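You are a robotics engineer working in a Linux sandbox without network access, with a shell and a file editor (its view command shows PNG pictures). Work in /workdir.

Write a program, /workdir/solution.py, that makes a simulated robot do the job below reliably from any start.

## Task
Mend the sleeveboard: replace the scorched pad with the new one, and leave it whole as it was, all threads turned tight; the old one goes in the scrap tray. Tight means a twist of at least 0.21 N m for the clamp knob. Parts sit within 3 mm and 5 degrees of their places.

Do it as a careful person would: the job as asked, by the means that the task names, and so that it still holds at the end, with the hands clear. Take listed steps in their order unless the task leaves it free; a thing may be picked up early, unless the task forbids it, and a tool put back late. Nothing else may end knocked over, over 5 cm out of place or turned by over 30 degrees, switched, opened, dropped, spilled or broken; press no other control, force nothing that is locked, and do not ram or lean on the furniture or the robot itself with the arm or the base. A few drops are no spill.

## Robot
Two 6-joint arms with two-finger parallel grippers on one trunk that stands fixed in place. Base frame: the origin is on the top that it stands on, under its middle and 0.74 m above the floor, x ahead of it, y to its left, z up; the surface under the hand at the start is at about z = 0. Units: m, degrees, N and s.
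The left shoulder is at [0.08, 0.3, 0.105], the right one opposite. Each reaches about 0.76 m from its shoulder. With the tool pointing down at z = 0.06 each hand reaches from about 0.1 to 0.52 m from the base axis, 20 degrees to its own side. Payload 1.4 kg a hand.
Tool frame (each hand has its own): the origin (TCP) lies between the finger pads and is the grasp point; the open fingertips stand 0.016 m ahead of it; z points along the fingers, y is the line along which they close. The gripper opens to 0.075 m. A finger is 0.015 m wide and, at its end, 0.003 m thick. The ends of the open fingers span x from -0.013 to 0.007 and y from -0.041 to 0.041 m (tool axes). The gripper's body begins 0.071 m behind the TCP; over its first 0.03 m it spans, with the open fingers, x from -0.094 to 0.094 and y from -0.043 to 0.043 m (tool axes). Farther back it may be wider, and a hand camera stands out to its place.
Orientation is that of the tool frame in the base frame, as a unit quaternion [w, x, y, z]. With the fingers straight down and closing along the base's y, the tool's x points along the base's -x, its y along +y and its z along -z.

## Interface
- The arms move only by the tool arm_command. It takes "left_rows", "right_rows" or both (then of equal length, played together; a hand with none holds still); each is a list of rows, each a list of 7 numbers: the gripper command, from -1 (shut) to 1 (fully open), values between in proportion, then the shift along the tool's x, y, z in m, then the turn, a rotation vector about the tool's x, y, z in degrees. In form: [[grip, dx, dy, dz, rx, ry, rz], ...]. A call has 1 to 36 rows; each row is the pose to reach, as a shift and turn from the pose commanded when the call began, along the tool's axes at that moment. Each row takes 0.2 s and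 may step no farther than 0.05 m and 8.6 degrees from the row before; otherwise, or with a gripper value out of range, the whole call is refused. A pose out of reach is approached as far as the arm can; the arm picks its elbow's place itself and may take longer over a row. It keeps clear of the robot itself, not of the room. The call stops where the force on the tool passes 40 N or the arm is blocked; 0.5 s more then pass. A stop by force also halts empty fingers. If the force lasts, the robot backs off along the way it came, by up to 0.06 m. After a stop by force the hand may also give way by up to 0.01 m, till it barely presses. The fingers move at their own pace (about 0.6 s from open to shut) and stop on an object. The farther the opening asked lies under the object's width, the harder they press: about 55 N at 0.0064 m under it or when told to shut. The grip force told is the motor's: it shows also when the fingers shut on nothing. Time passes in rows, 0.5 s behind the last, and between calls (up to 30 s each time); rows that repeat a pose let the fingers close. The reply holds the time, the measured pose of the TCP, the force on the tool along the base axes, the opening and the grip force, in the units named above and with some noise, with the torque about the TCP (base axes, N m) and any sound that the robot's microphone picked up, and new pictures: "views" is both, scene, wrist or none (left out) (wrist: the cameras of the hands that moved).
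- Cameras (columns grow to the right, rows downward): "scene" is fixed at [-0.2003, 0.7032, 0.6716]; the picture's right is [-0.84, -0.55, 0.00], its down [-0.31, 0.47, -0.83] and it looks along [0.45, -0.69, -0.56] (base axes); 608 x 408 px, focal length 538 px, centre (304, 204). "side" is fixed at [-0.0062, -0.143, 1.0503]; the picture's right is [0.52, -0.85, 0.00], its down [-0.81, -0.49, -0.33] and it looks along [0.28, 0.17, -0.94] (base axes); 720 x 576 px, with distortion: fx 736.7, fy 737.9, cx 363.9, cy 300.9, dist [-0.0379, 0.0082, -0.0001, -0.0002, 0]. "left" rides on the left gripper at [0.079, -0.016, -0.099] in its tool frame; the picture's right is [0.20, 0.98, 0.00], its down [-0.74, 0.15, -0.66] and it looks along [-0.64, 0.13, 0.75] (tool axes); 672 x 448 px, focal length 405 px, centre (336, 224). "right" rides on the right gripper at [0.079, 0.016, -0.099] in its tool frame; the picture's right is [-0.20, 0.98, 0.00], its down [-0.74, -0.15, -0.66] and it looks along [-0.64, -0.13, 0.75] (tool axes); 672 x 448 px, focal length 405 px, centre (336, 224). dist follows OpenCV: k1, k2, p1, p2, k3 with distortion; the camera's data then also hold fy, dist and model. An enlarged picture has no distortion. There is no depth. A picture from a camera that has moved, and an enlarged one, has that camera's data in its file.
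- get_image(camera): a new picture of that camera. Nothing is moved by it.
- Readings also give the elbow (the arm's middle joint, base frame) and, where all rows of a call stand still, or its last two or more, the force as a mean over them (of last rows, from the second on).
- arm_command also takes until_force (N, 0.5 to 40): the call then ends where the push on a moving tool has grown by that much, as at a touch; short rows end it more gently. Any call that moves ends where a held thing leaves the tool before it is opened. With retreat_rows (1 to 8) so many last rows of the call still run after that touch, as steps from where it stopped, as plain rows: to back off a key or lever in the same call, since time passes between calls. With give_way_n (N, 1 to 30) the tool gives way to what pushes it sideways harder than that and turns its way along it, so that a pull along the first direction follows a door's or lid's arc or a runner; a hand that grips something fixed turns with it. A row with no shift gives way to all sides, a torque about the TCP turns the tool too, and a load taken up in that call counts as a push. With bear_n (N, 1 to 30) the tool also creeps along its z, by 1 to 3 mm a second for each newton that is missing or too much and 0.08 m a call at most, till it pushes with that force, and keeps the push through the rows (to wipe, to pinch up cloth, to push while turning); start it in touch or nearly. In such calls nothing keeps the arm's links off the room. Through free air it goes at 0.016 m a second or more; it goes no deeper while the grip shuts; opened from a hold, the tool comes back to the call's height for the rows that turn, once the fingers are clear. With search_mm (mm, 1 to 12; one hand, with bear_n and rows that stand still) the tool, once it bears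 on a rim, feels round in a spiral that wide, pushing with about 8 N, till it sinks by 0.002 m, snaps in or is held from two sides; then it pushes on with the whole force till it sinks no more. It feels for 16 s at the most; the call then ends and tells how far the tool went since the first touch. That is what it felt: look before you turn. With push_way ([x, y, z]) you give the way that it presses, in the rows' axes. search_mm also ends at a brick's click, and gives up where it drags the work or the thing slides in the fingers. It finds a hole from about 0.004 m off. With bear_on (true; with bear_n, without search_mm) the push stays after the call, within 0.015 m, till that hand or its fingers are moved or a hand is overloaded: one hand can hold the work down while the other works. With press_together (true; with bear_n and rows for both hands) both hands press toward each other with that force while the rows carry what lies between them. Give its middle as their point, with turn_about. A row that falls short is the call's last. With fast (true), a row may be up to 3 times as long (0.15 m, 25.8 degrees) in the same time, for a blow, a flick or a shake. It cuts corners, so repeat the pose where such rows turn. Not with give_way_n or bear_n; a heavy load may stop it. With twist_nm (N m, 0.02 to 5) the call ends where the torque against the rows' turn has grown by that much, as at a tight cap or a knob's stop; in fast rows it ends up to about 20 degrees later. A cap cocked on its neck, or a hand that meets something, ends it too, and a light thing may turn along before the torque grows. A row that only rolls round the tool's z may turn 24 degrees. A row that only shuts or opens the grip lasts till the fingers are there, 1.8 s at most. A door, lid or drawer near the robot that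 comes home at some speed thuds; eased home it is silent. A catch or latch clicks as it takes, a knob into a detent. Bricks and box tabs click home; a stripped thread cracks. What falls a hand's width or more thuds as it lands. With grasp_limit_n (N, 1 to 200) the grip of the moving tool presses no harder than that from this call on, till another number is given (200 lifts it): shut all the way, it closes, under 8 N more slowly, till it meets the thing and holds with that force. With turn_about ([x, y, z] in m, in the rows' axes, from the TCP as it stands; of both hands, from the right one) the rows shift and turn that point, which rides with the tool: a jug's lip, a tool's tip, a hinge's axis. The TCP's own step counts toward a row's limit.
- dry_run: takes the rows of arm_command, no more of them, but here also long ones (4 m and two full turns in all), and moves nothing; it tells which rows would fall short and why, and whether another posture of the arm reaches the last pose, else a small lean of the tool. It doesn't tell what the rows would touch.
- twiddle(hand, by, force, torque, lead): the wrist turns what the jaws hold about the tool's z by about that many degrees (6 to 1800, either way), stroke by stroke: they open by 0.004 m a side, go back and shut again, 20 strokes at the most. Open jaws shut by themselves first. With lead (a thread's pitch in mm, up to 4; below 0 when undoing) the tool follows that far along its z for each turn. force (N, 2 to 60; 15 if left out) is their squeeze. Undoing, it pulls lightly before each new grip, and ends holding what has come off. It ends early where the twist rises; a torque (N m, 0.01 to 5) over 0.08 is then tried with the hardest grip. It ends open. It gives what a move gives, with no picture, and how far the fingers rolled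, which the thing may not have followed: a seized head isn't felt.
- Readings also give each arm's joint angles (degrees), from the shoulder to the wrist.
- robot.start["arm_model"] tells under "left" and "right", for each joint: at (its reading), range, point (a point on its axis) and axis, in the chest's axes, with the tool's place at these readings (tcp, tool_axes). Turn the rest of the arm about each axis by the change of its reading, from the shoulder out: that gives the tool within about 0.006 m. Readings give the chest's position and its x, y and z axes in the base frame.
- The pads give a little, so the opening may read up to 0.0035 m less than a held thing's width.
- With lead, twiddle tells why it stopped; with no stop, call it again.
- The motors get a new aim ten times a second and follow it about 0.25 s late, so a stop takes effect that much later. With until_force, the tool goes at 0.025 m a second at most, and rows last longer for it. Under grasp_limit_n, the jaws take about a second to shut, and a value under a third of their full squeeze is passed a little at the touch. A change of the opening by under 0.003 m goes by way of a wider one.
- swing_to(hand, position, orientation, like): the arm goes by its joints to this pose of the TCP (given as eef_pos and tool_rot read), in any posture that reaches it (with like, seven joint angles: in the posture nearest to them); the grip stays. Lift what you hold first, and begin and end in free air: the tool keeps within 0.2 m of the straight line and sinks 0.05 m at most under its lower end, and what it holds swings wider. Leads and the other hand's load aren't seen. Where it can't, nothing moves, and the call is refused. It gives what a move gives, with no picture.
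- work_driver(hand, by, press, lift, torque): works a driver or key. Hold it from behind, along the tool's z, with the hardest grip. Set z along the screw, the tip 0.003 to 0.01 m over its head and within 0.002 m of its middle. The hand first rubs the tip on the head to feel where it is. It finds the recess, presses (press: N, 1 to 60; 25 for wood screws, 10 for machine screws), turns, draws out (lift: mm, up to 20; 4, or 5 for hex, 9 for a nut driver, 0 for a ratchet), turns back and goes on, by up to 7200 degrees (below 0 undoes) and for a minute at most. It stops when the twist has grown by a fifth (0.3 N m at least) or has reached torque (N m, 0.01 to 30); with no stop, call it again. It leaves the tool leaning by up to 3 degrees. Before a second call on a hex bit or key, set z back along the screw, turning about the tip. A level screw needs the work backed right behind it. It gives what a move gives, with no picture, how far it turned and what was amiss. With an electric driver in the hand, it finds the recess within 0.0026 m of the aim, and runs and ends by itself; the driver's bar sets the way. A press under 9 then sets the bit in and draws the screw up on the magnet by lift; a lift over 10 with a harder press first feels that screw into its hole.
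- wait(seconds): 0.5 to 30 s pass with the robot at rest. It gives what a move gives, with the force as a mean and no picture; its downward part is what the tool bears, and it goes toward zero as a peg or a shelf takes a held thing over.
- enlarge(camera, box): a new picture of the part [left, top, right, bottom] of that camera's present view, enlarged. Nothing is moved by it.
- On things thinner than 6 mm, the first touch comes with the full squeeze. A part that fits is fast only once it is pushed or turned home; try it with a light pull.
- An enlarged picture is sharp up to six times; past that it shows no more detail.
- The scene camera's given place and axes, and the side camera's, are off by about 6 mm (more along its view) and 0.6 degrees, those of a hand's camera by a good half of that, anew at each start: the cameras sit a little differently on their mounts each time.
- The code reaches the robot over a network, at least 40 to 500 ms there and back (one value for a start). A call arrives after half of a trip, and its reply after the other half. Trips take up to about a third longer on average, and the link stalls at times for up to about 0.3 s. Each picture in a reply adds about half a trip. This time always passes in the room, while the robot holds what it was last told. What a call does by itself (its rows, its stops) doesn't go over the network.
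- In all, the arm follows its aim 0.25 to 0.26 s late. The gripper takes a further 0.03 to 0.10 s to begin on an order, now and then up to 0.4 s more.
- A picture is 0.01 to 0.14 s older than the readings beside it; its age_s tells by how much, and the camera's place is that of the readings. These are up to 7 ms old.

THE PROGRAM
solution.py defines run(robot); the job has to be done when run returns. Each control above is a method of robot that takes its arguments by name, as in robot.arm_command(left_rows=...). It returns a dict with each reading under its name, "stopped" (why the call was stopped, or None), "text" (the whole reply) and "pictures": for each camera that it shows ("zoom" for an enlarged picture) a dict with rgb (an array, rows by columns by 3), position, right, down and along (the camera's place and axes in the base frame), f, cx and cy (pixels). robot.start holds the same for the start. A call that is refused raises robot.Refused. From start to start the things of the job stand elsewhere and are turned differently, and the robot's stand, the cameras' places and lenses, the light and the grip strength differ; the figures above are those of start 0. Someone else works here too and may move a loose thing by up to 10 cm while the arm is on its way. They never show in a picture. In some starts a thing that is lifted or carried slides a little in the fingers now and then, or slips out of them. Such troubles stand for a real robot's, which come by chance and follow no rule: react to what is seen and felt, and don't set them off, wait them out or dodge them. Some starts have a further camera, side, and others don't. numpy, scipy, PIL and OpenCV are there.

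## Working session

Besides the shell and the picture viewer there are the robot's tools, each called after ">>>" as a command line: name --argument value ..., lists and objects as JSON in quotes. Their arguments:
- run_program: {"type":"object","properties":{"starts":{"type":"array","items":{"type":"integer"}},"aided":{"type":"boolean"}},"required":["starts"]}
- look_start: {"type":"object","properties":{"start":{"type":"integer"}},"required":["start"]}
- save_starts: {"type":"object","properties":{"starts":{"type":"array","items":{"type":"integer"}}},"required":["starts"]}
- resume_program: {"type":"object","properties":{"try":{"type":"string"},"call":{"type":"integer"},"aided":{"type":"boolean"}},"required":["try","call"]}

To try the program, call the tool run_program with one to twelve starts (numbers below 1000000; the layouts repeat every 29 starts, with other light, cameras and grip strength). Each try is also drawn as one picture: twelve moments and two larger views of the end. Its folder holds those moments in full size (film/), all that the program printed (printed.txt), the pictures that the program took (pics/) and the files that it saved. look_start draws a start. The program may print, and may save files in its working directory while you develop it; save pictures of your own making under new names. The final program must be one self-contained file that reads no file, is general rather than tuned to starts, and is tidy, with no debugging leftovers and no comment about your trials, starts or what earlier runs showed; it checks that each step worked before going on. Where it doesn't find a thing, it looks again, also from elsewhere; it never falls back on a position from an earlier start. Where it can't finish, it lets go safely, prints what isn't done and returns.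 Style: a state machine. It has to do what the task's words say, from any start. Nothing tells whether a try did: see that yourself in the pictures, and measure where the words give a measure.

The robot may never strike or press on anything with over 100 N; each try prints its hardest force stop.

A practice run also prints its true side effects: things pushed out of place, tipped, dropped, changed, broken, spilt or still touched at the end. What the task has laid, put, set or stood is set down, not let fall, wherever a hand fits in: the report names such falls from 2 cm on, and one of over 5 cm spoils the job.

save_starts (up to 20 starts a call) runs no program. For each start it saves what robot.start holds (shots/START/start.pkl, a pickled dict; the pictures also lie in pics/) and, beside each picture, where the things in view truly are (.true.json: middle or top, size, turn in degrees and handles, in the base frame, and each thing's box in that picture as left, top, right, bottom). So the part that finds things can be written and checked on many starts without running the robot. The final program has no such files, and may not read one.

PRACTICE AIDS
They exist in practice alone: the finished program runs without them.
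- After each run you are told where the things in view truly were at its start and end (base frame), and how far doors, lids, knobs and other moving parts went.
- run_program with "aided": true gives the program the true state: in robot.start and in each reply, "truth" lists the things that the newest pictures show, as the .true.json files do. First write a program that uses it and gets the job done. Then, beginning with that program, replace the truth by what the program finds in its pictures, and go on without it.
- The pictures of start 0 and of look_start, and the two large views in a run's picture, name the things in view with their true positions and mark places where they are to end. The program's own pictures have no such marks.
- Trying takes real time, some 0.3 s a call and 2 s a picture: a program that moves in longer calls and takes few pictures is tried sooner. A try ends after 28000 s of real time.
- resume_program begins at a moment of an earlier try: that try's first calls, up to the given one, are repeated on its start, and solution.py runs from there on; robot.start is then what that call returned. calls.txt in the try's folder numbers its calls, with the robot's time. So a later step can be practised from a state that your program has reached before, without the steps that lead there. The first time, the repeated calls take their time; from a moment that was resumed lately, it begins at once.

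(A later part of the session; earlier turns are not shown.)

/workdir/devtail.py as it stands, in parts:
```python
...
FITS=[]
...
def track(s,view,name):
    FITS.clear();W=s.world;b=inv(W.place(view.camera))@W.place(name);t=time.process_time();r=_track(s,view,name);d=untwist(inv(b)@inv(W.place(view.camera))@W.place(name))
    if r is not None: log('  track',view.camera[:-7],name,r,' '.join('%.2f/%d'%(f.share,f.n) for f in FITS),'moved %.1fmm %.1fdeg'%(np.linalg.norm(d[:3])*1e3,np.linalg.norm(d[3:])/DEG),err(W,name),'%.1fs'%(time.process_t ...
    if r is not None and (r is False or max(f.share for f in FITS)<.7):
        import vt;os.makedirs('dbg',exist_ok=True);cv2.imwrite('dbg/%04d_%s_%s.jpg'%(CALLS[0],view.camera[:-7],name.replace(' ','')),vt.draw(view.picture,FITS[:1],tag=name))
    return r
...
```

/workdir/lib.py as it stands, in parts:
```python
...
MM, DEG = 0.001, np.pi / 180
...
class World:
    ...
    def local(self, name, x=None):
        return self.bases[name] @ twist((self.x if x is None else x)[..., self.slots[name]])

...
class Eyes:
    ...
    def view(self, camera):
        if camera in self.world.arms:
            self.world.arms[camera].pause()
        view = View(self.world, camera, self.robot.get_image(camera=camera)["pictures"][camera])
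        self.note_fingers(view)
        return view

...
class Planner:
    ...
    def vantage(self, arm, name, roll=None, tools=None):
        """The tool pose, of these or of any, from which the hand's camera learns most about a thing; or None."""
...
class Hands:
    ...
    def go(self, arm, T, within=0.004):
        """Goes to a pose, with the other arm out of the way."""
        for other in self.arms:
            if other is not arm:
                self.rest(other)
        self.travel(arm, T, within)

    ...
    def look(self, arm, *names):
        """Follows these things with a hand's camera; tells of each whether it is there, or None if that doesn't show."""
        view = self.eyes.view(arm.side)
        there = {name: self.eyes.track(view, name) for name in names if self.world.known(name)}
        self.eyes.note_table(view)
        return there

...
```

>>> run_program --starts '[2,9,22]' --aided true

```text
start 2: the program ran to its end; ended at 161 s after 80 calls; force stops 0; side effects: none; picture: runs/012_start2/film.png
truly, at the start (base frame, m): sleeveboard frame middle [0.17, 0.008, 0.06], turned -115.0 degrees; new pad middle [0.316, 0.298, 0.008], turned 17.0 degrees; clamp plate middle [0.128, -0.082, 0.107], turned -115.0 degrees; clamp knob middle [0.14, -0.055, 0.122], turned -115.0 degrees; clamp knob middle [0.115, -0.11, 0.122], turned -115.0 degrees; scorched pad middle [0.169, 0.006, 0.093], turned -115.0 degrees; scrap tray top [0.403, 0.009, 0.004], turned -78.0 degrees; insulating board middle [0.414, -0.434, 0.014], turned -90.0 degrees; mica sheet middle [0.336, -0.443, 0.014], turned -90.0 degrees; plate rest middle [0.373, -0.461, 0.006], turned -90.0 degrees; heating element middle [0.492, -0.443, 0.045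], turned -90.0 degrees; pressure plate middle [0.258, -0.434, 0.021], turned -90.0 degrees; sleeveboard leaflet middle [0.633, 0.129, 0.133], turned -89.0 degrees; scrap tray middle [0.403, 0.009, 0.013], turned -78.0 degrees; brass thumb nut middle [0.4, -0.61, 0.017], turned -90.0 degrees; ceramic sleeve middle [0.456, -0.61, 0.03], turned -90.0 degrees
truly, at the end (base frame, m): sleeveboard frame middle [0.17, 0.008, 0.06], turned -115.0 degrees; new pad middle [0.316, 0.298, 0.008], turned 17.0 degrees; clamp plate middle [0.128, -0.082, 0.107], turned -115.0 degrees; clamp knob middle [0.14, -0.055, 0.122], turned -115.0 degrees; clamp knob middle [0.115, -0.11, 0.122], turned -115.0 degrees; scorched pad middle [0.169, 0.006, 0.093], turned -115.0 degrees; scrap tray top [0.403, 0.009, 0.004], turned -78.0 degrees; pressure plate middle [0.258, -0.434, 0.021], turned -90.0 degrees; mica sheet middle [0.336, -0.443, 0.014], turned -90.0 degrees; plate rest middle [0.373, -0.461, 0.006], turned -90.0 degrees; insulating board middle [0.414, -0.434, 0.014], turned -90.0 degrees; brass thumb nut middle [0.4, -0.61, 0.017], turned -90.0 degrees; scrap tray middle [0.403, 0.009, 0.013], turned -78.0 degrees; heating element middle [0.492, -0.443, 0.045], turned -90.0 degrees; ceramic sleeve middle [0.456, -0.61, 0.03], turned -90.0 degrees; sleeveboard leaflet middle [0.633, 0.129, 0.133], turned -89.0 degrees
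4/346 0.84/347 moved 2.4mm 0.3deg err -6.2 2.2 -0.1 yaw 0.9 tilt 0.4/0 0.8s
[49 116s]   travel right to [ 240. -174.  187.] off 1.7 cpu 0.0
[51 118s]   track right frame True 0.91/66 0.92/65 moved 5.0mm 1.0deg err -6.2 1.6 -0.1 yaw 0.9 tilt 0.4/0 0.2s
[52 120s]   travel right to [ 280. -300.  187.] off 5.1 cpu 0.0
[55 124s]   travel right to [ 277. -338.  187.] off 3.4 cpu 0.0
[57 126s]   track right frame True 0.78/91 0.80/90 moved 7.9mm 1.6deg err -6.9 3.4 -0.2 yaw 1.0 tilt 0.7/0 0.9s
[58 131s]   travel right to [ 240. -426.  187.] off 2.6 cpu 0.0
[60 132s] STATE find_rest wall 115
[62 132s]   track scene tray True 0.63/147 0.81/138 moved 39.6mm 2.8deg  0.4s
[62 132s]   track side tray True 0.98/106 0.98/106 moved 3.4mm 0.6deg  0.2s
[62 132s]   find tray True  cpu 2.0
[63 139s]   travel left to [372. 126.  97.] off 3.0 cpu 0.0
[67 140s]   track left tray True 0.74/89 0.86/97 moved 53.4mm 2.4deg err -5.7 5.2 -0.8 yaw 0.7 tilt 0.1/0 0.4s
[67 140s]   track scene tray True 0.80/126 0.81/125 moved 1.2mm 0.2deg err -5.6 6.3 -0.8 yaw 0.6 tilt 0.1/0 0.2s
[67 140s]   track side tray True 0.98/69 0.98/69 moved 0.8mm 0.2deg err -5.5 6.6 -0.9 yaw 0.4 tilt 0.1/0 0.2s
[67 140s]   find tray True err -5.5 6.6 -0.9 yaw 0.4 tilt 0.1/0 cpu 2.8
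[68 145s]   travel left to [337. 118.  93.] off 6.1 cpu 0.0
[70 146s]   track left tray True 0.97/125 0.97/126 moved 1.7mm 0.3deg err -4.8 5.3 -1.0 yaw 0.6 tilt 0.1/0 0.3s
[72 146s]   track scene new pad True 0.96/125 0.96/125 moved 31.5mm 7.3deg err -10.7 5.0 0.0 yaw 0.7 tilt 0.0/0 0.3s
[72 146s]   track side new pad True 0.95/278 0.95/278 moved 2.6mm 0.5deg err -10.1 6.7 -0.2 yaw 1.2 tilt 0.1/0 0.3s
[72 146s]   find new pad True err -10.1 6.7 -0.2 yaw 1.2 tilt 0.1/0 cpu 2.3
[73 152s]   travel left to [369. 301.  94.] off 3.4 cpu 0.0
[77 154s]   track left new pad True 1.00/126 1.00/126 moved 11.2mm 3.5deg err -10.0 5.8 -0.2 yaw 1.4 tilt 0.1/0 0.3s
[77 154s]   track scene new pad True 0.93/238 0.94/238 moved 1.0mm 0.3deg err -9.8 5.8 -0.1 yaw 1.1 tilt 0.1/0 0.3s
[77 154s]   track side new pad True 0.95/270 0.95/270 moved 0.9mm 0.1deg err -9.7 6.0 -0.2 yaw 1.1 tilt 0.1/0 0.3s
[77 154s]   find new pad True err -9.7 6.0 -0.2 yaw 1.1 tilt 0.1/0 cpu 4.2
[78 160s]   travel left to [319. 290. 103.] off 1.4 cpu 0.0
[80 161s]   track left new pad True 1.00/122 1.00/122 moved 2.4mm 0.5deg err -9.6 6.0 -0.2 yaw 1.1 tilt 0.2/0 0.3s
[80 161s] END wall 147 [array([-0.2,  0.3,  0.4,  2.2,  3. ,  4.2]), array([ 0. ,  0.5, -0. ,  1. , -2.1,  0.4])]

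start 9: the program ran to its end; ended at 153 s after 81 calls; force stops 0; side effects: none; picture: runs/012_start9/film.png
truly, at the start (base frame, m): sleeveboard frame middle [0.278, 0.007, 0.06], turned -96.0 degrees; new pad middle [0.224, 0.428, 0.008], turned -74.0 degrees; clamp plate middle [0.266, -0.093, 0.107], turned -96.0 degrees; clamp knob middle [0.27, -0.063, 0.122], turned -96.0 degrees; clamp knob middle [0.263, -0.123, 0.122], turned -96.0 degrees; scorched pad middle [0.277, 0.004, 0.093], turned -96.0 degrees; scrap tray top [0.427, 0.063, 0.004], turned -88.0 degrees; insulating board middle [0.414, -0.284, 0.014], turned -90.0 degrees; plate rest middle [0.373, -0.311, 0.006], turned -90.0 degrees; mica sheet middle [0.336, -0.293, 0.014], turned -90.0 degrees; heating element middle [0.492, -0.293, 0.045], turned -90.0 degrees; pressure plate middle [0.258, -0.284, 0.021], turned -90.0 degrees; brass thumb nut middle [0.4, -0.46, 0.017], turned -90.0 degrees; ceramic sleeve middle [0.456, -0.46, 0.03], turned -90.0 degrees; sleeveboard leaflet middle [0.618, 0.272, 0.133], turned -95.0 degrees; ceramic sleeve middle [0.456, -0.505, 0.03], turned -90.0 degrees
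truly, at the end (base frame, m): sleeveboard frame middle [0.278, 0.007, 0.06], turned -96.0 degrees; new pad middle [0.224, 0.428, 0.008], turned -74.0 degrees; clamp plate middle [0.266, -0.093, 0.107], turned -96.0 degrees; clamp knob middle [0.27, -0.063, 0.122], turned -96.0 degrees; clamp knob middle [0.263, -0.123, 0.122], turned -96.0 degrees; scorched pad middle [0.277, 0.004, 0.093], turned -96.0 degrees; scrap tray top [0.427, 0.063, 0.004], turned -88.0 degrees; pressure plate middle [0.258, -0.284, 0.021], turned -90.0 degrees; mica sheet middle [0.336, -0.293, 0.014], turned -90.0 degrees; brass thumb nut middle [0.4, -0.46, 0.017], turned -90.0 degrees; soleplate middle [0.283, -0.555, 0.04], turned -90.0 degrees; plate rest middle [0.373, -0.311, 0.006], turned -90.0 degrees; ceramic sleeve middle [0.456, -0.46, 0.03], turned -90.0 degrees; insulating board middle [0.414, -0.284, 0.014], turned -90.0 degrees; ceramic sleeve middle [0.456, -0.505, 0.03], turned -90.0 degrees; parts board middle [0.428, -0.56, 0.012], turned -90.0 degrees
eg err 6.1 -15.8 -0.3 yaw -3.1 tilt 0.2/0 1.0s
[50 110s]   travel right to [ 240. -174.  187.] off 1.9 cpu 0.1
[52 111s]   track right frame True 0.86/467 0.86/467 moved 4.9mm 0.6deg err 5.9 -15.6 -0.5 yaw -3.1 tilt 0.2/0 1.0s
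[53 114s]   travel right to [ 280. -300.  187.] off 4.8 cpu 0.0
[56 119s]   travel right to [ 277. -338.  187.] off 2.4 cpu 0.0
[58 120s]   track right frame True 0.91/333 0.91/333 moved 8.5mm 1.0deg err 5.5 -14.9 -0.6 yaw -3.2 tilt 0.1/0 1.1s
[59 125s]   travel right to [ 240. -426.  187.] off 3.6 cpu 0.0
[61 126s] STATE find_rest wall 112
[63 126s]   track scene tray True 1.00/32 1.00/32 moved 37.4mm 4.6deg  0.2s
[63 126s]   track side tray True 0.97/63 0.96/63 moved 5.5mm 1.5deg  0.2s
[63 126s]   find tray True  cpu 1.3
[64 132s]   travel left to [376. 172.  97.] off 3.2 cpu 0.0
[68 133s]   track left tray True 0.63/102 0.63/102 moved 11.2mm 5.7deg err 12.9 6.9 -0.9 yaw -2.6 tilt 0.1/0 0.5s
[68 133s]   track scene tray True 0.96/60 0.95/59 moved 21.6mm 0.7deg err 10.3 -11.9 -0.6 yaw -2.1 tilt 0.0/0 0.2s
[68 133s]   track side tray True 0.94/61 0.94/61 moved 1.4mm 0.4deg err 9.4 -12.2 -0.9 yaw -2.3 tilt 0.0/0 0.2s
[68 133s]   find tray True err 9.4 -12.2 -0.9 yaw -2.3 tilt 0.0/0 cpu 2.5
[69 137s]   travel left to [378. 177. 109.] off 2.9 cpu 0.0
[71 138s]   track left tray True 0.73/98 0.90/99 moved 11.8mm 0.6deg err 7.3 -22.9 -0.9 yaw -2.8 tilt 0.1/0 0.2s
[73 138s]   track scene new pad True 0.98/284 0.98/284 moved 20.5mm 5.1deg err 15.9 -6.3 -0.0 yaw -1.1 tilt 0.0/0 0.4s
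[73 138s]   track side new pad True 0.76/174 0.75/175 moved 1.8mm 0.1deg err 17.0 -7.5 -0.1 yaw -1.2 tilt 0.0/0 0.3s
[73 138s]   find new pad True err 17.0 -7.5 -0.1 yaw -1.2 tilt 0.0/0 cpu 2.3
[74 144s]   travel left to [221. 437. 124.] off 3.4 cpu 0.0
[78 145s]   track left new pad True 0.99/248 0.99/248 moved 11.8mm 1.0deg err 24.0 -13.9 0.3 yaw -2.0 tilt 0.1/0 0.5s
[78 145s]   track scene new pad True 0.97/252 0.97/253 moved 11.6mm 0.6deg err 22.6 -11.0 -0.1 yaw -1.8 tilt 0.1/0 0.2s
[78 145s]   track side new pad True 0.68/196 0.68/196 moved 2.1mm 0.1deg err 22.6 -10.2 0.1 yaw -1.9 tilt 0.1/0 0.2s
[78 145s]   find new pad True err 22.6 -10.2 0.1 yaw -1.9 tilt 0.1/0 cpu 4.2
[79 151s]   travel left to [258. 419.  92.] off 2.3 cpu 0.0
[81 152s]   track left new pad True 1.00/191 1.00/192 moved 1.2mm 0.3deg err 23.7 -10.6 0.2 yaw -1.9 tilt 0.2/0 0.3s
[81 152s] END wall 141 [array([ 2.3,  0.3, -0.8, -3.7, -0.4,  4.8]), array([-2.6,  0.2,  0.3,  2.7,  2. ,  1.1])]

start 22: the program ran to its end; ended at 180 s after 81 calls; force stops 0; side effects: none; picture: runs/012_start22/film.png
truly, at the start (base frame, m): sleeveboard frame middle [0.199, -0.062, 0.06], turned -120.0 degrees; new pad middle [0.367, 0.238, 0.008], turned -175.0 degrees; clamp plate middle [0.148, -0.149, 0.107], turned -120.0 degrees; clamp knob middle [0.163, -0.123, 0.122], turned -120.0 degrees; clamp knob middle [0.133, -0.175, 0.122], turned -120.0 degrees; scorched pad middle [0.197, -0.064, 0.093], turned -120.0 degrees; scrap tray top [0.437, -0.086, 0.004], turned -78.0 degrees; insulating board middle [0.414, -0.384, 0.014], turned -90.0 degrees; mica sheet middle [0.336, -0.393, 0.014], turned -90.0 degrees; plate rest middle [0.373, -0.411, 0.006], turned -90.0 degrees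; heating element middle [0.492, -0.393, 0.045], turned -90.0 degrees; pressure plate middle [0.258, -0.384, 0.021], turned -90.0 degrees; scrap tray middle [0.437, -0.086, 0.013], turned -78.0 degrees; sleeveboard leaflet middle [0.651, 0.208, 0.133], turned -91.0 degrees; brass thumb nut middle [0.4, -0.56, 0.017], turned -90.0 degrees; ceramic sleeve middle [0.456, -0.56, 0.03], turned -90.0 degrees
truly, at the end (base frame, m): sleeveboard frame middle [0.199, -0.062, 0.06], turned -120.0 degrees; new pad middle [0.367, 0.238, 0.008], turned -175.0 degrees; clamp plate middle [0.148, -0.149, 0.107], turned -120.0 degrees; clamp knob middle [0.163, -0.123, 0.122], turned -120.0 degrees; clamp knob middle [0.133, -0.175, 0.122], turned -120.0 degrees; scorched pad middle [0.197, -0.064, 0.093], turned -120.0 degrees; scrap tray top [0.437, -0.086, 0.004], turned -78.0 degrees; pressure plate middle [0.258, -0.384, 0.021], turned -90.0 degrees; mica sheet middle [0.336, -0.393, 0.014], turned -90.0 degrees; plate rest middle [0.373, -0.411, 0.006], turned -90.0 degrees; insulating board middle [0.414, -0.384, 0.014], turned -90.0 degrees; brass thumb nut middle [0.4, -0.56, 0.017], turned -90.0 degrees; ceramic sleeve middle [0.456, -0.56, 0.03], turned -90.0 degrees; heating element middle [0.492, -0.393, 0.045], turned -90.0 degrees; soleplate middle [0.283, -0.655, 0.04], turned -90.0 degrees; sleeveboard leaflet middle [0.651, 0.208, 0.133], turned -91.0 degrees
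0.2 tilt 0.2/0 1.0s
[49 124s]   travel left to [240. 174. 187.] off 3.7 cpu 0.1
[51 125s]   track left frame True 0.93/169 0.94/167 moved 1.5mm 0.3deg err -7.6 0.1 -0.2 yaw -0.2 tilt 0.2/0 0.4s
[52 128s]   travel left to [280. 300. 187.] off 2.8 cpu 0.0
[55 133s]   travel left to [277. 338. 187.] off 1.6 cpu 0.0
[57 135s]   track left frame True 0.88/54 0.89/54 moved 2.3mm 0.4deg err -7.5 -0.2 -0.3 yaw -0.3 tilt 0.2/0 0.4s
[58 140s]   travel left to [240. 426. 187.] off 1.6 cpu 0.0
[60 142s] STATE find_rest wall 118
[62 142s]   track scene tray True 0.56/49 0.56/49 moved 10.4mm 1.3deg  0.2s
[62 142s]   track side tray True 0.98/98 0.98/98 moved 5.1mm 0.5deg  0.2s
[62 142s]   find tray True  cpu 1.7
[63 149s]   travel right to [385. -98. 100.] off 3.8 cpu 0.0
[67 150s]   track right tray True 0.99/107 0.99/107 moved 15.3mm 2.2deg err -6.8 -0.6 -0.5 yaw 0.2 tilt 0.0/0 0.3s
[67 150s]   track scene tray True 0.96/101 0.96/101 moved 2.0mm 0.1deg err -6.6 -1.3 -0.6 yaw 0.2 tilt 0.0/0 0.2s
[67 150s]   track side tray True 0.98/101 0.98/101 moved 1.6mm 0.1deg err -6.8 -1.2 -0.7 yaw 0.2 tilt 0.0/0 0.2s
[67 150s]   find tray True err -6.8 -1.2 -0.7 yaw 0.2 tilt 0.0/0 cpu 3.0
[68 156s]   travel right to [372. -66.  96.] off 1.3 cpu 0.0
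[70 158s]   track right tray True 0.96/117 0.97/117 moved 1.6mm 0.1deg err -6.7 -0.8 -0.6 yaw 0.2 tilt 0.0/0 0.3s
[72 158s]   track scene new pad True 0.97/293 0.97/293 moved 36.2mm 0.2deg err -8.1 -0.8 0.1 yaw 0.2 tilt 0.0/0 0.5s
[72 158s]   track side new pad True 0.95/175 0.96/175 moved 0.3mm 0.0deg err -8.0 -0.9 0.1 yaw 0.2 tilt 0.0/0 0.2s
[72 158s]   find new pad True err -8.0 -0.9 0.1 yaw 0.2 tilt 0.0/0 cpu 2.8
[73 167s]   travel right to [ 240. -426.  187.] off 1.7 cpu 0.0
[74 169s]   travel left to [311. 236. 108.] off 3.2 cpu 0.0
[78 171s]   track left new pad True 0.99/274 0.99/274 moved 7.2mm 5.2deg err -5.5 2.1 -0.1 yaw 0.1 tilt 0.2/0 0.6s
[78 171s]   track scene new pad True 0.97/293 0.98/293 moved 2.6mm 0.2deg err -6.7 1.3 -0.4 yaw 0.1 tilt 0.2/0 0.3s
[78 171s]   track side new pad True 0.95/173 0.94/174 moved 0.3mm 0.0deg err -6.8 1.4 -0.5 yaw 0.1 tilt 0.2/0 0.2s
[78 171s]   find new pad True err -6.8 1.4 -0.5 yaw 0.1 tilt 0.2/0 cpu 4.2
[79 178s]   travel left to [330. 239.  99.] off 0.5 cpu 0.0
[81 180s]   track left new pad True 0.99/257 0.99/257 moved 1.1mm 0.3deg err -6.8 1.9 -0.5 yaw 0.2 tilt 0.2/0 0.5s
[81 180s] END wall 153 [array([-0.2,  0.9, -0.4,  2.4, -0.3, -1.9]), array([ 0.2,  0.1,  0.2,  1.4,  0.2, -0. ])]
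```

```bash
cd /workdir && head -62 runs/012_start9/printed.txt | cut -c1-170; ls runs/012_start9/dbg runs/012_start2/dbg runs/012_start22/dbg; grep -h "track" runs/012_start2/printed.txt | head -20 | cut -c1-150
```

```text
[0 0s] STATE rise wall 1
[4 7s]   travel left to [240. 426. 187.] off 1.9 cpu 0.1
[8 13s]   travel right to [ 240. -426.  187.] off 2.8 cpu 0.1
[8 13s] STATE find_board wall 8
[9 17s]   travel left to [135.  93. 187.] off 3.9 cpu 0.3
[13 19s]   track scene frame True 0.74/153 0.74/153 moved 21.4mm 4.1deg err -11.9 -0.8 -0.0 yaw -0.4 tilt 0.0/0 0.8s
[13 19s]   track side frame True 0.82/625 0.82/625 moved 16.9mm 0.7deg err -9.5 -2.0 -0.1 yaw 0.0 tilt 0.0/0 1.4s
[13 19s]   track left frame True 0.79/486 0.79/501 moved 29.7mm 6.6deg err 4.0 1.5 -0.0 yaw -0.2 tilt 0.0/0 2.7s
[13 19s]   find frame True err 4.0 1.5 -0.0 yaw -0.2 tilt 0.0/0 cpu 14.5
[13 19s] STATE calibrate wall 33
[14 35s]   travel left to [193. 125. 187.] off 5.1 cpu 0.0
[16 36s]   track left frame True 0.77/372 0.77/372 moved 5.3mm 0.4deg err 10.5 -1.6 -0.1 yaw -0.6 tilt 0.0/0 1.3s
[17 40s]   travel left to [264. -13. 138.] off 6.1 cpu 0.1
[19 41s]   track left frame True 0.81/328 0.82/328 moved 7.8mm 1.1deg err 15.8 -2.9 -0.2 yaw -0.9 tilt 0.1/0 1.0s
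[20 47s]   travel left to [217.  42. 105.] off 0.7 cpu 0.1
[22 48s]   track left frame True 0.77/336 0.78/338 moved 2.3mm 0.7deg err 16.0 -4.9 -0.3 yaw -0.9 tilt 0.1/0 0.9s
[23 56s]   travel left to [207. -42. 106.] off 2.7 cpu 0.1
[25 57s]   track left frame True 0.76/334 0.76/335 moved 2.5mm 0.1deg err 17.2 -7.2 -0.3 yaw -1.0 tilt 0.1/0 1.3s
[26 61s]   travel left to [240. 174. 187.] off 2.7 cpu 0.1
[28 62s]   track left frame True 0.78/385 0.78/385 moved 3.3mm 0.4deg err 17.1 -7.9 -0.4 yaw -1.0 tilt 0.1/0 1.2s
[29 65s]   travel left to [280. 300. 187.] off 6.4 cpu 0.0
[32 70s]   travel left to [277. 338. 187.] off 2.2 cpu 0.0
[34 71s]   track left frame True 0.92/225 0.92/224 moved 3.5mm 0.5deg err 17.2 -8.1 -0.3 yaw -1.1 tilt 0.2/0 0.6s
[35 76s]   travel left to [240. 426. 187.] off 2.6 cpu 0.0
[38 80s]   travel right to [ 196. -127.  187.] off 4.7 cpu 0.0
[40 81s]   track right frame True 0.80/438 0.80/438 moved 40.5mm 4.6deg err 14.0 -10.4 -0.4 yaw -1.7 tilt 0.2/0 2.7s
[41 88s]   travel right to [276. -87. 146.] off 5.0 cpu 0.1
[43 89s]   track right frame True 0.80/327 0.80/327 moved 5.8mm 0.9deg err 11.0 -12.6 -0.4 yaw -2.2 tilt 0.2/0 0.9s
[44 95s]   travel right to [ 191. -154.  141.] off 4.6 cpu 0.1
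[46 96s]   track right frame True 0.85/531 0.85/532 moved 5.9mm 0.4deg err 6.2 -15.7 -0.3 yaw -3.1 tilt 0.2/0 1.2s
[47 104s]   travel right to [223. -15. 130.] off 3.1 cpu 0.1
[49 105s]   track right frame True 0.72/338 0.72/338 moved 1.5mm 0.4deg err 6.1 -15.8 -0.3 yaw -3.1 tilt 0.2/0 1.0s
[50 110s]   travel right to [ 240. -174.  187.] off 1.9 cpu 0.1
[52 111s]   track right frame True 0.86/467 0.86/467 moved 4.9mm 0.6deg err 5.9 -15.6 -0.5 yaw -3.1 tilt 0.2/0 1.0s
[53 114s]   travel right to [ 280. -300.  187.] off 4.8 cpu 0.0
[56 119s]   travel right to [ 277. -338.  187.] off 2.4 cpu 0.0
[58 120s]   track right frame True 0.91/333 0.91/333 moved 8.5mm 1.0deg err 5.5 -14.9 -0.6 yaw -3.2 tilt 0.1/0 1.1s
[59 125s]   travel right to [ 240. -426.  187.] off 3.6 cpu 0.0
[61 126s] STATE find_rest wall 112
[63 126s]   track scene tray True 1.00/32 1.00/32 moved 37.4mm 4.6deg  0.2s
[63 126s]   track side tray True 0.97/63 0.96/63 moved 5.5mm 1.5deg  0.2s
[63 126s]   find tray True  cpu 1.3
[64 132s]   travel left to [376. 172.  97.] off 3.2 cpu 0.0
[68 133s]   track left tray True 0.63/102 0.63/102 moved 11.2mm 5.7deg err 12.9 6.9 -0.9 yaw -2.6 tilt 0.1/0 0.5s
[68 133s]   track scene tray True 0.96/60 0.95/59 moved 21.6mm 0.7deg err 10.3 -11.9 -0.6 yaw -2.1 tilt 0.0/0 0.2s
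[68 133s]   track side tray True 0.94/61 0.94/61 moved 1.4mm 0.4deg err 9.4 -12.2 -0.9 yaw -2.3 tilt 0.0/0 0.2s
[68 133s]   find tray True err 9.4 -12.2 -0.9 yaw -2.3 tilt 0.0/0 cpu 2.5
[69 137s]   travel left to [378. 177. 109.] off 2.9 cpu 0.0
[71 138s]   track left tray True 0.73/98 0.90/99 moved 11.8mm 0.6deg err 7.3 -22.9 -0.9 yaw -2.8 tilt 0.1/0 0.2s
[73 138s]   track scene new pad True 0.98/284 0.98/284 moved 20.5mm 5.1deg err 15.9 -6.3 -0.0 yaw -1.1 tilt 0.0/0 0.4s
[73 138s]   track side new pad True 0.76/174 0.75/175 moved 1.8mm 0.1deg err 17.0 -7.5 -0.1 yaw -1.2 tilt 0.0/0 0.3s
[73 138s]   find new pad True err 17.0 -7.5 -0.1 yaw -1.2 tilt 0.0/0 cpu 2.3
[74 144s]   travel left to [221. 437. 124.] off 3.4 cpu 0.0
[78 145s]   track left new pad True 0.99/248 0.99/248 moved 11.8mm 1.0deg err 24.0 -13.9 0.3 yaw -2.0 tilt 0.1/0 0.5s
[78 145s]   track scene new pad True 0.97/252 0.97/253 moved 11.6mm 0.6deg err 22.6 -11.0 -0.1 yaw -1.8 tilt 0.1/0 0.2s
[78 145s]   track side new pad True 0.68/196 0.68/196 moved 2.1mm 0.1deg err 22.6 -10.2 0.1 yaw -1.9 tilt 0.1/0 0.2s
[78 145s]   find new pad True err 22.6 -10.2 0.1 yaw -1.9 tilt 0.1/0 cpu 4.2
[79 151s]   travel left to [258. 419.  92.] off 2.3 cpu 0.0
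[81 152s]   track left new pad True 1.00/191 1.00/192 moved 1.2mm 0.3deg err 23.7 -10.6 0.2 yaw -1.9 tilt 0.2/0 0.3s
[81 152s] END wall 141 [array([ 2.3,  0.3, -0.8, -3.7, -0.4,  4.8]), array([-2.6,  0.2,  0.3,  2.7,  2. ,  1.1])]
runs/012_start2/dbg:
0011_side_frame.jpg
map_end.png

runs/012_start22/dbg:
0062_scene_tray.jpg
map_end.png

runs/012_start9/dbg:
0068_left_tray.jpg
0078_side_newpad.jpg
map_end.png
[11 18s]   track scene frame True 0.90/592 0.90/592 moved 9.9mm 0.6deg err -1.5 5.6 0.0 yaw -0.0 tilt 0.0/0 1.6s
[11 18s]   track side frame True 0.69/400 0.69/399 moved 17.4mm 0.4deg err -2.6 4.2 -0.0 yaw 0.1 tilt 0.0/0 1.2s
[11 18s]   track left frame True 0.89/313 0.89/313 moved 35.6mm 6.3deg err -3.0 4.2 -0.1 yaw 0.1 tilt 0.0/0 2.3s
[14 38s]   track left frame True 0.88/341 0.88/341 moved 1.1mm 0.2deg err -4.1 4.4 -0.0 yaw 0.2 tilt 0.0/0 1.1s
[17 42s]   track left frame True 0.80/394 0.80/394 moved 1.2mm 0.4deg err -4.1 3.5 -0.1 yaw 0.2 tilt 0.0/0 1.0s
[20 50s]   track left frame True 0.88/390 0.88/392 moved 3.1mm 0.6deg err -6.9 2.3 -0.1 yaw 0.3 tilt 0.1/0 1.2s
[24 60s]   track left frame True 0.91/414 0.92/415 moved 1.3mm 0.5deg err -7.7 1.3 -0.1 yaw 0.3 tilt 0.1/0 1.3s
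[27 67s]   track left frame True 0.86/127 0.87/126 moved 6.0mm 0.9deg err -8.2 1.6 -0.1 yaw 0.3 tilt 0.2/0 0.3s
[33 75s]   track left frame True 0.94/44 0.91/44 moved 8.5mm 1.0deg err -9.5 0.1 -0.1 yaw 0.3 tilt 0.4/0 0.6s
[39 87s]   track right frame True 0.95/406 0.95/406 moved 21.8mm 2.9deg err -8.6 0.4 -0.1 yaw 0.4 tilt 0.4/0 1.6s
[42 94s]   track right frame True 0.86/320 0.86/323 moved 2.1mm 0.3deg err -7.5 0.9 -0.2 yaw 0.7 tilt 0.4/0 1.0s
[45 102s]   track right frame True 0.85/496 0.85/497 moved 1.8mm 0.3deg err -6.5 1.6 -0.1 yaw 0.8 tilt 0.4/0 1.3s
[48 113s]   track right frame True 0.84/346 0.84/347 moved 2.4mm 0.3deg err -6.2 2.2 -0.1 yaw 0.9 tilt 0.4/0 0.8s
[51 118s]   track right frame True 0.91/66 0.92/65 moved 5.0mm 1.0deg err -6.2 1.6 -0.1 yaw 0.9 tilt 0.4/0 0.2s
[57 126s]   track right frame True 0.78/91 0.80/90 moved 7.9mm 1.6deg err -6.9 3.4 -0.2 yaw 1.0 tilt 0.7/0 0.9s
[62 132s]   track scene tray True 0.63/147 0.81/138 moved 39.6mm 2.8deg  0.4s
[62 132s]   track side tray True 0.98/106 0.98/106 moved 3.4mm 0.6deg  0.2s
[67 140s]   track left tray True 0.74/89 0.86/97 moved 53.4mm 2.4deg err -5.7 5.2 -0.8 yaw 0.7 tilt 0.1/0 0.4s
[67 140s]   track scene tray True 0.80/126 0.81/125 moved 1.2mm 0.2deg err -5.6 6.3 -0.8 yaw 0.6 tilt 0.1/0 0.2s
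[67 140s]   track side tray True 0.98/69 0.98/69 moved 0.8mm 0.2deg err -5.5 6.6 -0.9 yaw 0.4 tilt 0.1/0 0.2s
```

```bash
cd /workdir && python3 - <<'EOF'
def sub(f,a,b,n=1):
    s=open(f).read(); assert a in s,(f,a); open(f,'w').write(s.replace(a,b,n))
sub('devtail.py',"    if r is not None and (r is False","""    if r and view.camera[:-7] in W.arms:
        A=W.arms[view.camera[:-7]];f=max(FITS,key=lambda f:f.share);OBS.append(dict(call=CALLS[0],side=A.side,name=name,q=A.q,slack=A.slack,T=f.T,info=f.information,pull=f.pull,share=f.share,n=f.n,truth=dict(TRUTH),parent=W.parents[name],mount=W.local(view.camera),held=A.held));pickle.dump((OBS,{k:a.chain for k,a in W.arms.items()}),open('obs.pkl','wb'))
    if r is not None and (r is False""")
sub('devtail.py',"FITS=[]","FITS=[];OBS=[]")
EOF
cat > solution.py <<'EOF'
import sys; sys.path.insert(0,'/workdir')
import devtail
from lib import *
def run(robot):
    J=devtail.go(robot,stop=lambda n:n=='find_rest');H=J.hands
    for arm in H.arms:
        for roll in (-100,-35,35,100,0,-70,70,0):
            T=H.plan.vantage(arm,'frame',roll*DEG)
            if T is not None: H.go(arm,T,.008);H.look(arm,'frame')
    print('\n'*3000)
EOF
cat t7.py | head -60
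```

```text
from vt import *
from kin import Kin,J
from scipy.optimize import least_squares
import sys
D=pickle.load(open('calfit.pkl','rb'))
np.set_printoptions(suppress=True,linewidth=200,precision=2)
def fk(K,q):
    p,R=K.fk(q);return pose(p,R)
def jac(K,q):
    p,R,P,A=K.fk(q,True);return np.vstack([np.cross(A,p-P).T,A.T])
for run in ('009_start24','010_start3','010_start21'):
  for h in('right','left'):
    L=[d for d in D if d['run']==run and d['h']==h];K=Kin(L[0]['model'][h])
    Q=np.array([np.array(d['r'][h+'_joint angles'])[J] for d in L])
    tau=np.array([jac(K,q).T@np.r_[d['r'][h+'_wrist_force'],d['r'][h+'_wrist_torque']] for q,d in zip(Q,L)])
    Tt=[d['told']@inv(MOUNT[h]) for d in L]
    def res(x,mode,raw=False):
        out=[];R=[]
        for d,q,t,T0 in zip(L,Q,tau,Tt):
            dq=x[:6].copy()
            if mode>=1: dq=dq+x[15:21]*np.tanh(t/np.array([.3,.3,.3,.1,.1,.05]))
            if mode>=2:
                p,_,P,A=K.fk(q,True); dq[1]+=x[21]*(np.hypot(*(p-P[1])[:2])-.3)*10; dq[2]+=x[22]*(np.hypot(*(P[3]-P[2])[:2])-.25)*10
            T=fk(K,q+dq)@inv(fk(K,q))@T0
            C=T@MOUNT[h]@twist(x[6:12]*[MM,MM,MM,DEG,DEG,DEG]);B=d['B']@flat(x[12]*MM,x[13]*MM,0,x[14]*DEG)
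            e=untwist(inv(inv(C)@B)@d['T']); I=np.linalg.inv(np.linalg.inv(d['I'])+adjoint(inv(B)@T)@spread(.2,.1)@adjoint(inv(B)@T).T)
            out.append(np.linalg.cholesky(I).T@e); R.append(adjoint(inv(pose(T[:3,3],rot(Z*q[0]*DEG*K.ax[0][2])))@B)@e)
        if raw: return np.array(R)*[1e3,1e3,1e3,57.3,57.3,57.3]
        return np.r_[np.concatenate(out),x[:6]/3,x[6:9]/3,x[9:12]/.5,x[12:14]/.3,x[14]/.3,x[15:21]/.5,x[21:]/.5]
    for mode in(0,1,2):
        s=least_squares(res,np.zeros(23),args=(mode,),loss='soft_l1');R=res(s.x,mode,True)
        print(run,h,mode,'%.0f'%s.cost,'dq',s.x[:6],'m',s.x[6:12],'bl',s.x[15:],'rms',np.sqrt((R**2).mean(0)))
    print('   fingers',(np.mean([untwist(inv(MOUNT[h])@inv(d['Tf'])) for d in L],0)*[1e3,1e3,1e3,57.3,57.3,57.3]))
    if run=='010_start21': print(np.c_[tau,R])
```

>>> run_program --starts '[9,2,14,5]' --aided true

```text
start 9: the program ran to its end; ended at 268 s after 113 calls; force stops 0; side effects: none; picture: runs/013_start9/film.png
truly, at the start (base frame, m): sleeveboard frame middle [0.278, 0.007, 0.06], turned -96.0 degrees; new pad middle [0.224, 0.428, 0.008], turned -74.0 degrees; clamp plate middle [0.266, -0.093, 0.107], turned -96.0 degrees; clamp knob middle [0.27, -0.063, 0.122], turned -96.0 degrees; clamp knob middle [0.263, -0.123, 0.122], turned -96.0 degrees; scorched pad middle [0.277, 0.004, 0.093], turned -96.0 degrees; scrap tray top [0.427, 0.063, 0.004], turned -88.0 degrees; insulating board middle [0.414, -0.284, 0.014], turned -90.0 degrees; plate rest middle [0.373, -0.311, 0.006], turned -90.0 degrees; mica sheet middle [0.336, -0.293, 0.014], turned -90.0 degrees; heating element middle [0.492, -0.293, 0.045], turned -90.0 degrees; pressure plate middle [0.258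, -0.284, 0.021], turned -90.0 degrees; brass thumb nut middle [0.4, -0.46, 0.017], turned -90.0 degrees; ceramic sleeve middle [0.456, -0.46, 0.03], turned -90.0 degrees; sleeveboard leaflet middle [0.618, 0.272, 0.133], turned -95.0 degrees; ceramic sleeve middle [0.456, -0.505, 0.03], turned -90.0 degrees
truly, at the end (base frame, m): sleeveboard frame middle [0.278, 0.007, 0.06], turned -96.0 degrees; new pad middle [0.224, 0.428, 0.008], turned -74.0 degrees; clamp plate middle [0.266, -0.093, 0.107], turned -96.0 degrees; clamp knob middle [0.27, -0.063, 0.122], turned -96.0 degrees; clamp knob middle [0.263, -0.123, 0.122], turned -96.0 degrees; scorched pad middle [0.277, 0.004, 0.093], turned -96.0 degrees; scrap tray top [0.427, 0.063, 0.004], turned -88.0 degrees; pressure plate middle [0.258, -0.284, 0.021], turned -90.0 degrees; mica sheet middle [0.336, -0.293, 0.014], turned -90.0 degrees; scrap tray middle [0.427, 0.063, 0.013], turned -88.0 degrees; plate rest middle [0.373, -0.311, 0.006], turned -90.0 degrees; insulating board middle [0.414, -0.284, 0.014], turned -90.0 degrees; heating element middle [0.492, -0.293, 0.045], turned -90.0 degrees; sleeveboard leaflet middle [0.618, 0.272, 0.133], turned -95.0 degrees

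start 2: the program ran to its end; ended at 263 s after 109 calls; force stops 0; side effects: none; picture: runs/013_start2/film.png
truly, at the start (base frame, m): sleeveboard frame middle [0.17, 0.008, 0.06], turned -115.0 degrees; new pad middle [0.316, 0.298, 0.008], turned 17.0 degrees; clamp plate middle [0.128, -0.082, 0.107], turned -115.0 degrees; clamp knob middle [0.14, -0.055, 0.122], turned -115.0 degrees; clamp knob middle [0.115, -0.11, 0.122], turned -115.0 degrees; scorched pad middle [0.169, 0.006, 0.093], turned -115.0 degrees; scrap tray top [0.403, 0.009, 0.004], turned -78.0 degrees; insulating board middle [0.414, -0.434, 0.014], turned -90.0 degrees; mica sheet middle [0.336, -0.443, 0.014], turned -90.0 degrees; plate rest middle [0.373, -0.461, 0.006], turned -90.0 degrees; heating element middle [0.492, -0.443, 0.045], turned -90.0 degrees; pressure plate middle [0.258, -0.434, 0.021], turned -90.0 degrees; sleeveboard leaflet middle [0.633, 0.129, 0.133], turned -89.0 degrees; scrap tray middle [0.403, 0.009, 0.013], turned -78.0 degrees; brass thumb nut middle [0.4, -0.61, 0.017], turned -90.0 degrees; ceramic sleeve middle [0.456, -0.61, 0.03], turned -90.0 degrees
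truly, at the end (base frame, m): sleeveboard frame middle [0.17, 0.008, 0.06], turned -115.0 degrees; new pad middle [0.316, 0.298, 0.008], turned 17.0 degrees; clamp plate middle [0.128, -0.082, 0.107], turned -115.0 degrees; clamp knob middle [0.14, -0.055, 0.122], turned -115.0 degrees; clamp knob middle [0.115, -0.11, 0.122], turned -115.0 degrees; scorched pad middle [0.169, 0.006, 0.093], turned -115.0 degrees; scrap tray top [0.403, 0.009, 0.004], turned -78.0 degrees; scrap tray middle [0.403, 0.009, 0.013], turned -78.0 degrees; pressure plate middle [0.258, -0.434, 0.021], turned -90.0 degrees; mica sheet middle [0.336, -0.443, 0.014], turned -90.0 degrees; insulating board middle [0.414, -0.434, 0.014], turned -90.0 degrees; plate rest middle [0.373, -0.461, 0.006], turned -90.0 degrees

start 14: the program ran to its end; ended at 278 s after 113 calls; force stops 0; side effects: none; picture: runs/013_start14/film.png
truly, at the start (base frame, m): sleeveboard frame middle [0.286, -0.073, 0.06], turned -89.0 degrees; new pad middle [0.298, 0.278, 0.008], turned 25.0 degrees; clamp plate middle [0.288, -0.173, 0.107], turned -89.0 degrees; clamp knob middle [0.288, -0.143, 0.122], turned -89.0 degrees; clamp knob middle [0.289, -0.203, 0.122], turned -89.0 degrees; scorched pad middle [0.286, -0.075, 0.093], turned -89.0 degrees; scrap tray top [0.431, -0.029, 0.004], turned -85.0 degrees; pressure plate middle [0.258, -0.484, 0.021], turned -90.0 degrees; mica sheet middle [0.336, -0.493, 0.014], turned -90.0 degrees; insulating board middle [0.414, -0.484, 0.014], turned -90.0 degrees; plate rest middle [0.373, -0.511, 0.006], turned -90.0 degrees; heating element middle [0.492, -0.493, 0.045], turned -90.0 degrees; scrap tray middle [0.431, -0.029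, 0.013], turned -85.0 degrees; sleeveboard leaflet middle [0.641, 0.073, 0.133], turned -92.0 degrees; brass thumb nut middle [0.4, -0.66, 0.017], turned -90.0 degrees; ceramic sleeve middle [0.456, -0.66, 0.03], turned -90.0 degrees
truly, at the end (base frame, m): sleeveboard frame middle [0.286, -0.073, 0.06], turned -89.0 degrees; new pad middle [0.298, 0.278, 0.008], turned 25.0 degrees; clamp plate middle [0.288, -0.173, 0.107], turned -89.0 degrees; clamp knob middle [0.288, -0.143, 0.122], turned -89.0 degrees; clamp knob middle [0.289, -0.203, 0.122], turned -89.0 degrees; scorched pad middle [0.286, -0.075, 0.093], turned -89.0 degrees; scrap tray top [0.431, -0.029, 0.004], turned -85.0 degrees; scrap tray middle [0.431, -0.029, 0.013], turned -85.0 degrees; pressure plate middle [0.258, -0.484, 0.021], turned -90.0 degrees; mica sheet middle [0.336, -0.493, 0.014], turned -90.0 degrees; insulating board middle [0.414, -0.484, 0.014], turned -90.0 degrees; sleeveboard leaflet middle [0.641, 0.073, 0.133], turned -92.0 degrees; plate rest middle [0.373, -0.511, 0.006], turned -90.0 degrees

start 5: the program ran to its end; ended at 292 s after 113 calls; force stops 0; side effects: none; picture: runs/013_start5/film.png
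truly, at the start (base frame, m): sleeveboard frame middle [0.204, -0.076, 0.06], turned -94.0 degrees; new pad middle [0.365, 0.352, 0.008], turned 8.0 degrees; clamp plate middle [0.197, -0.176, 0.107], turned -94.0 degrees; clamp knob middle [0.199, -0.146, 0.122], turned -94.0 degrees; clamp knob middle [0.194, -0.206, 0.122], turned -94.0 degrees; scorched pad middle [0.204, -0.079, 0.093], turned -94.0 degrees; scrap tray top [0.439, -0.121, 0.004], turned -80.0 degrees; scrap tray middle [0.439, -0.121, 0.013], turned -80.0 degrees; insulating board middle [0.414, -0.484, 0.014], turned -90.0 degrees; mica sheet middle [0.336, -0.493, 0.014], turned -90.0 degrees; plate rest middle [0.373, -0.511, 0.006], turned -90.0 degrees; heating element middle [0.492, -0.493, 0.045], turned -90.0 degrees; pressure plate middle [0.258, -0.484, 0.021], turned -90.0 degrees; sleeveboard leaflet middle [0.643, 0.065, 0.133], turned -91.0 degrees; brass thumb nut middle [0.4, -0.66, 0.017], turned -90.0 degrees; ceramic sleeve middle [0.456, -0.66, 0.03], turned -90.0 degrees
truly, at the end (base frame, m): sleeveboard frame middle [0.204, -0.076, 0.06], turned -94.0 degrees; new pad middle [0.365, 0.352, 0.008], turned 8.0 degrees; clamp plate middle [0.197, -0.176, 0.107], turned -94.0 degrees; clamp knob middle [0.199, -0.146, 0.122], turned -94.0 degrees; clamp knob middle [0.194, -0.206, 0.122], turned -94.0 degrees; scorched pad middle [0.204, -0.079, 0.093], turned -94.0 degrees; scrap tray top [0.439, -0.121, 0.004], turned -80.0 degrees; scrap tray middle [0.439, -0.121, 0.013], turned -80.0 degrees; pressure plate middle [0.258, -0.484, 0.021], turned -90.0 degrees; mica sheet middle [0.336, -0.493, 0.014], turned -90.0 degrees; insulating board middle [0.414, -0.484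, 0.014], turned -90.0 degrees; plate rest middle [0.373, -0.511, 0.006], turned -90.0 degrees
```

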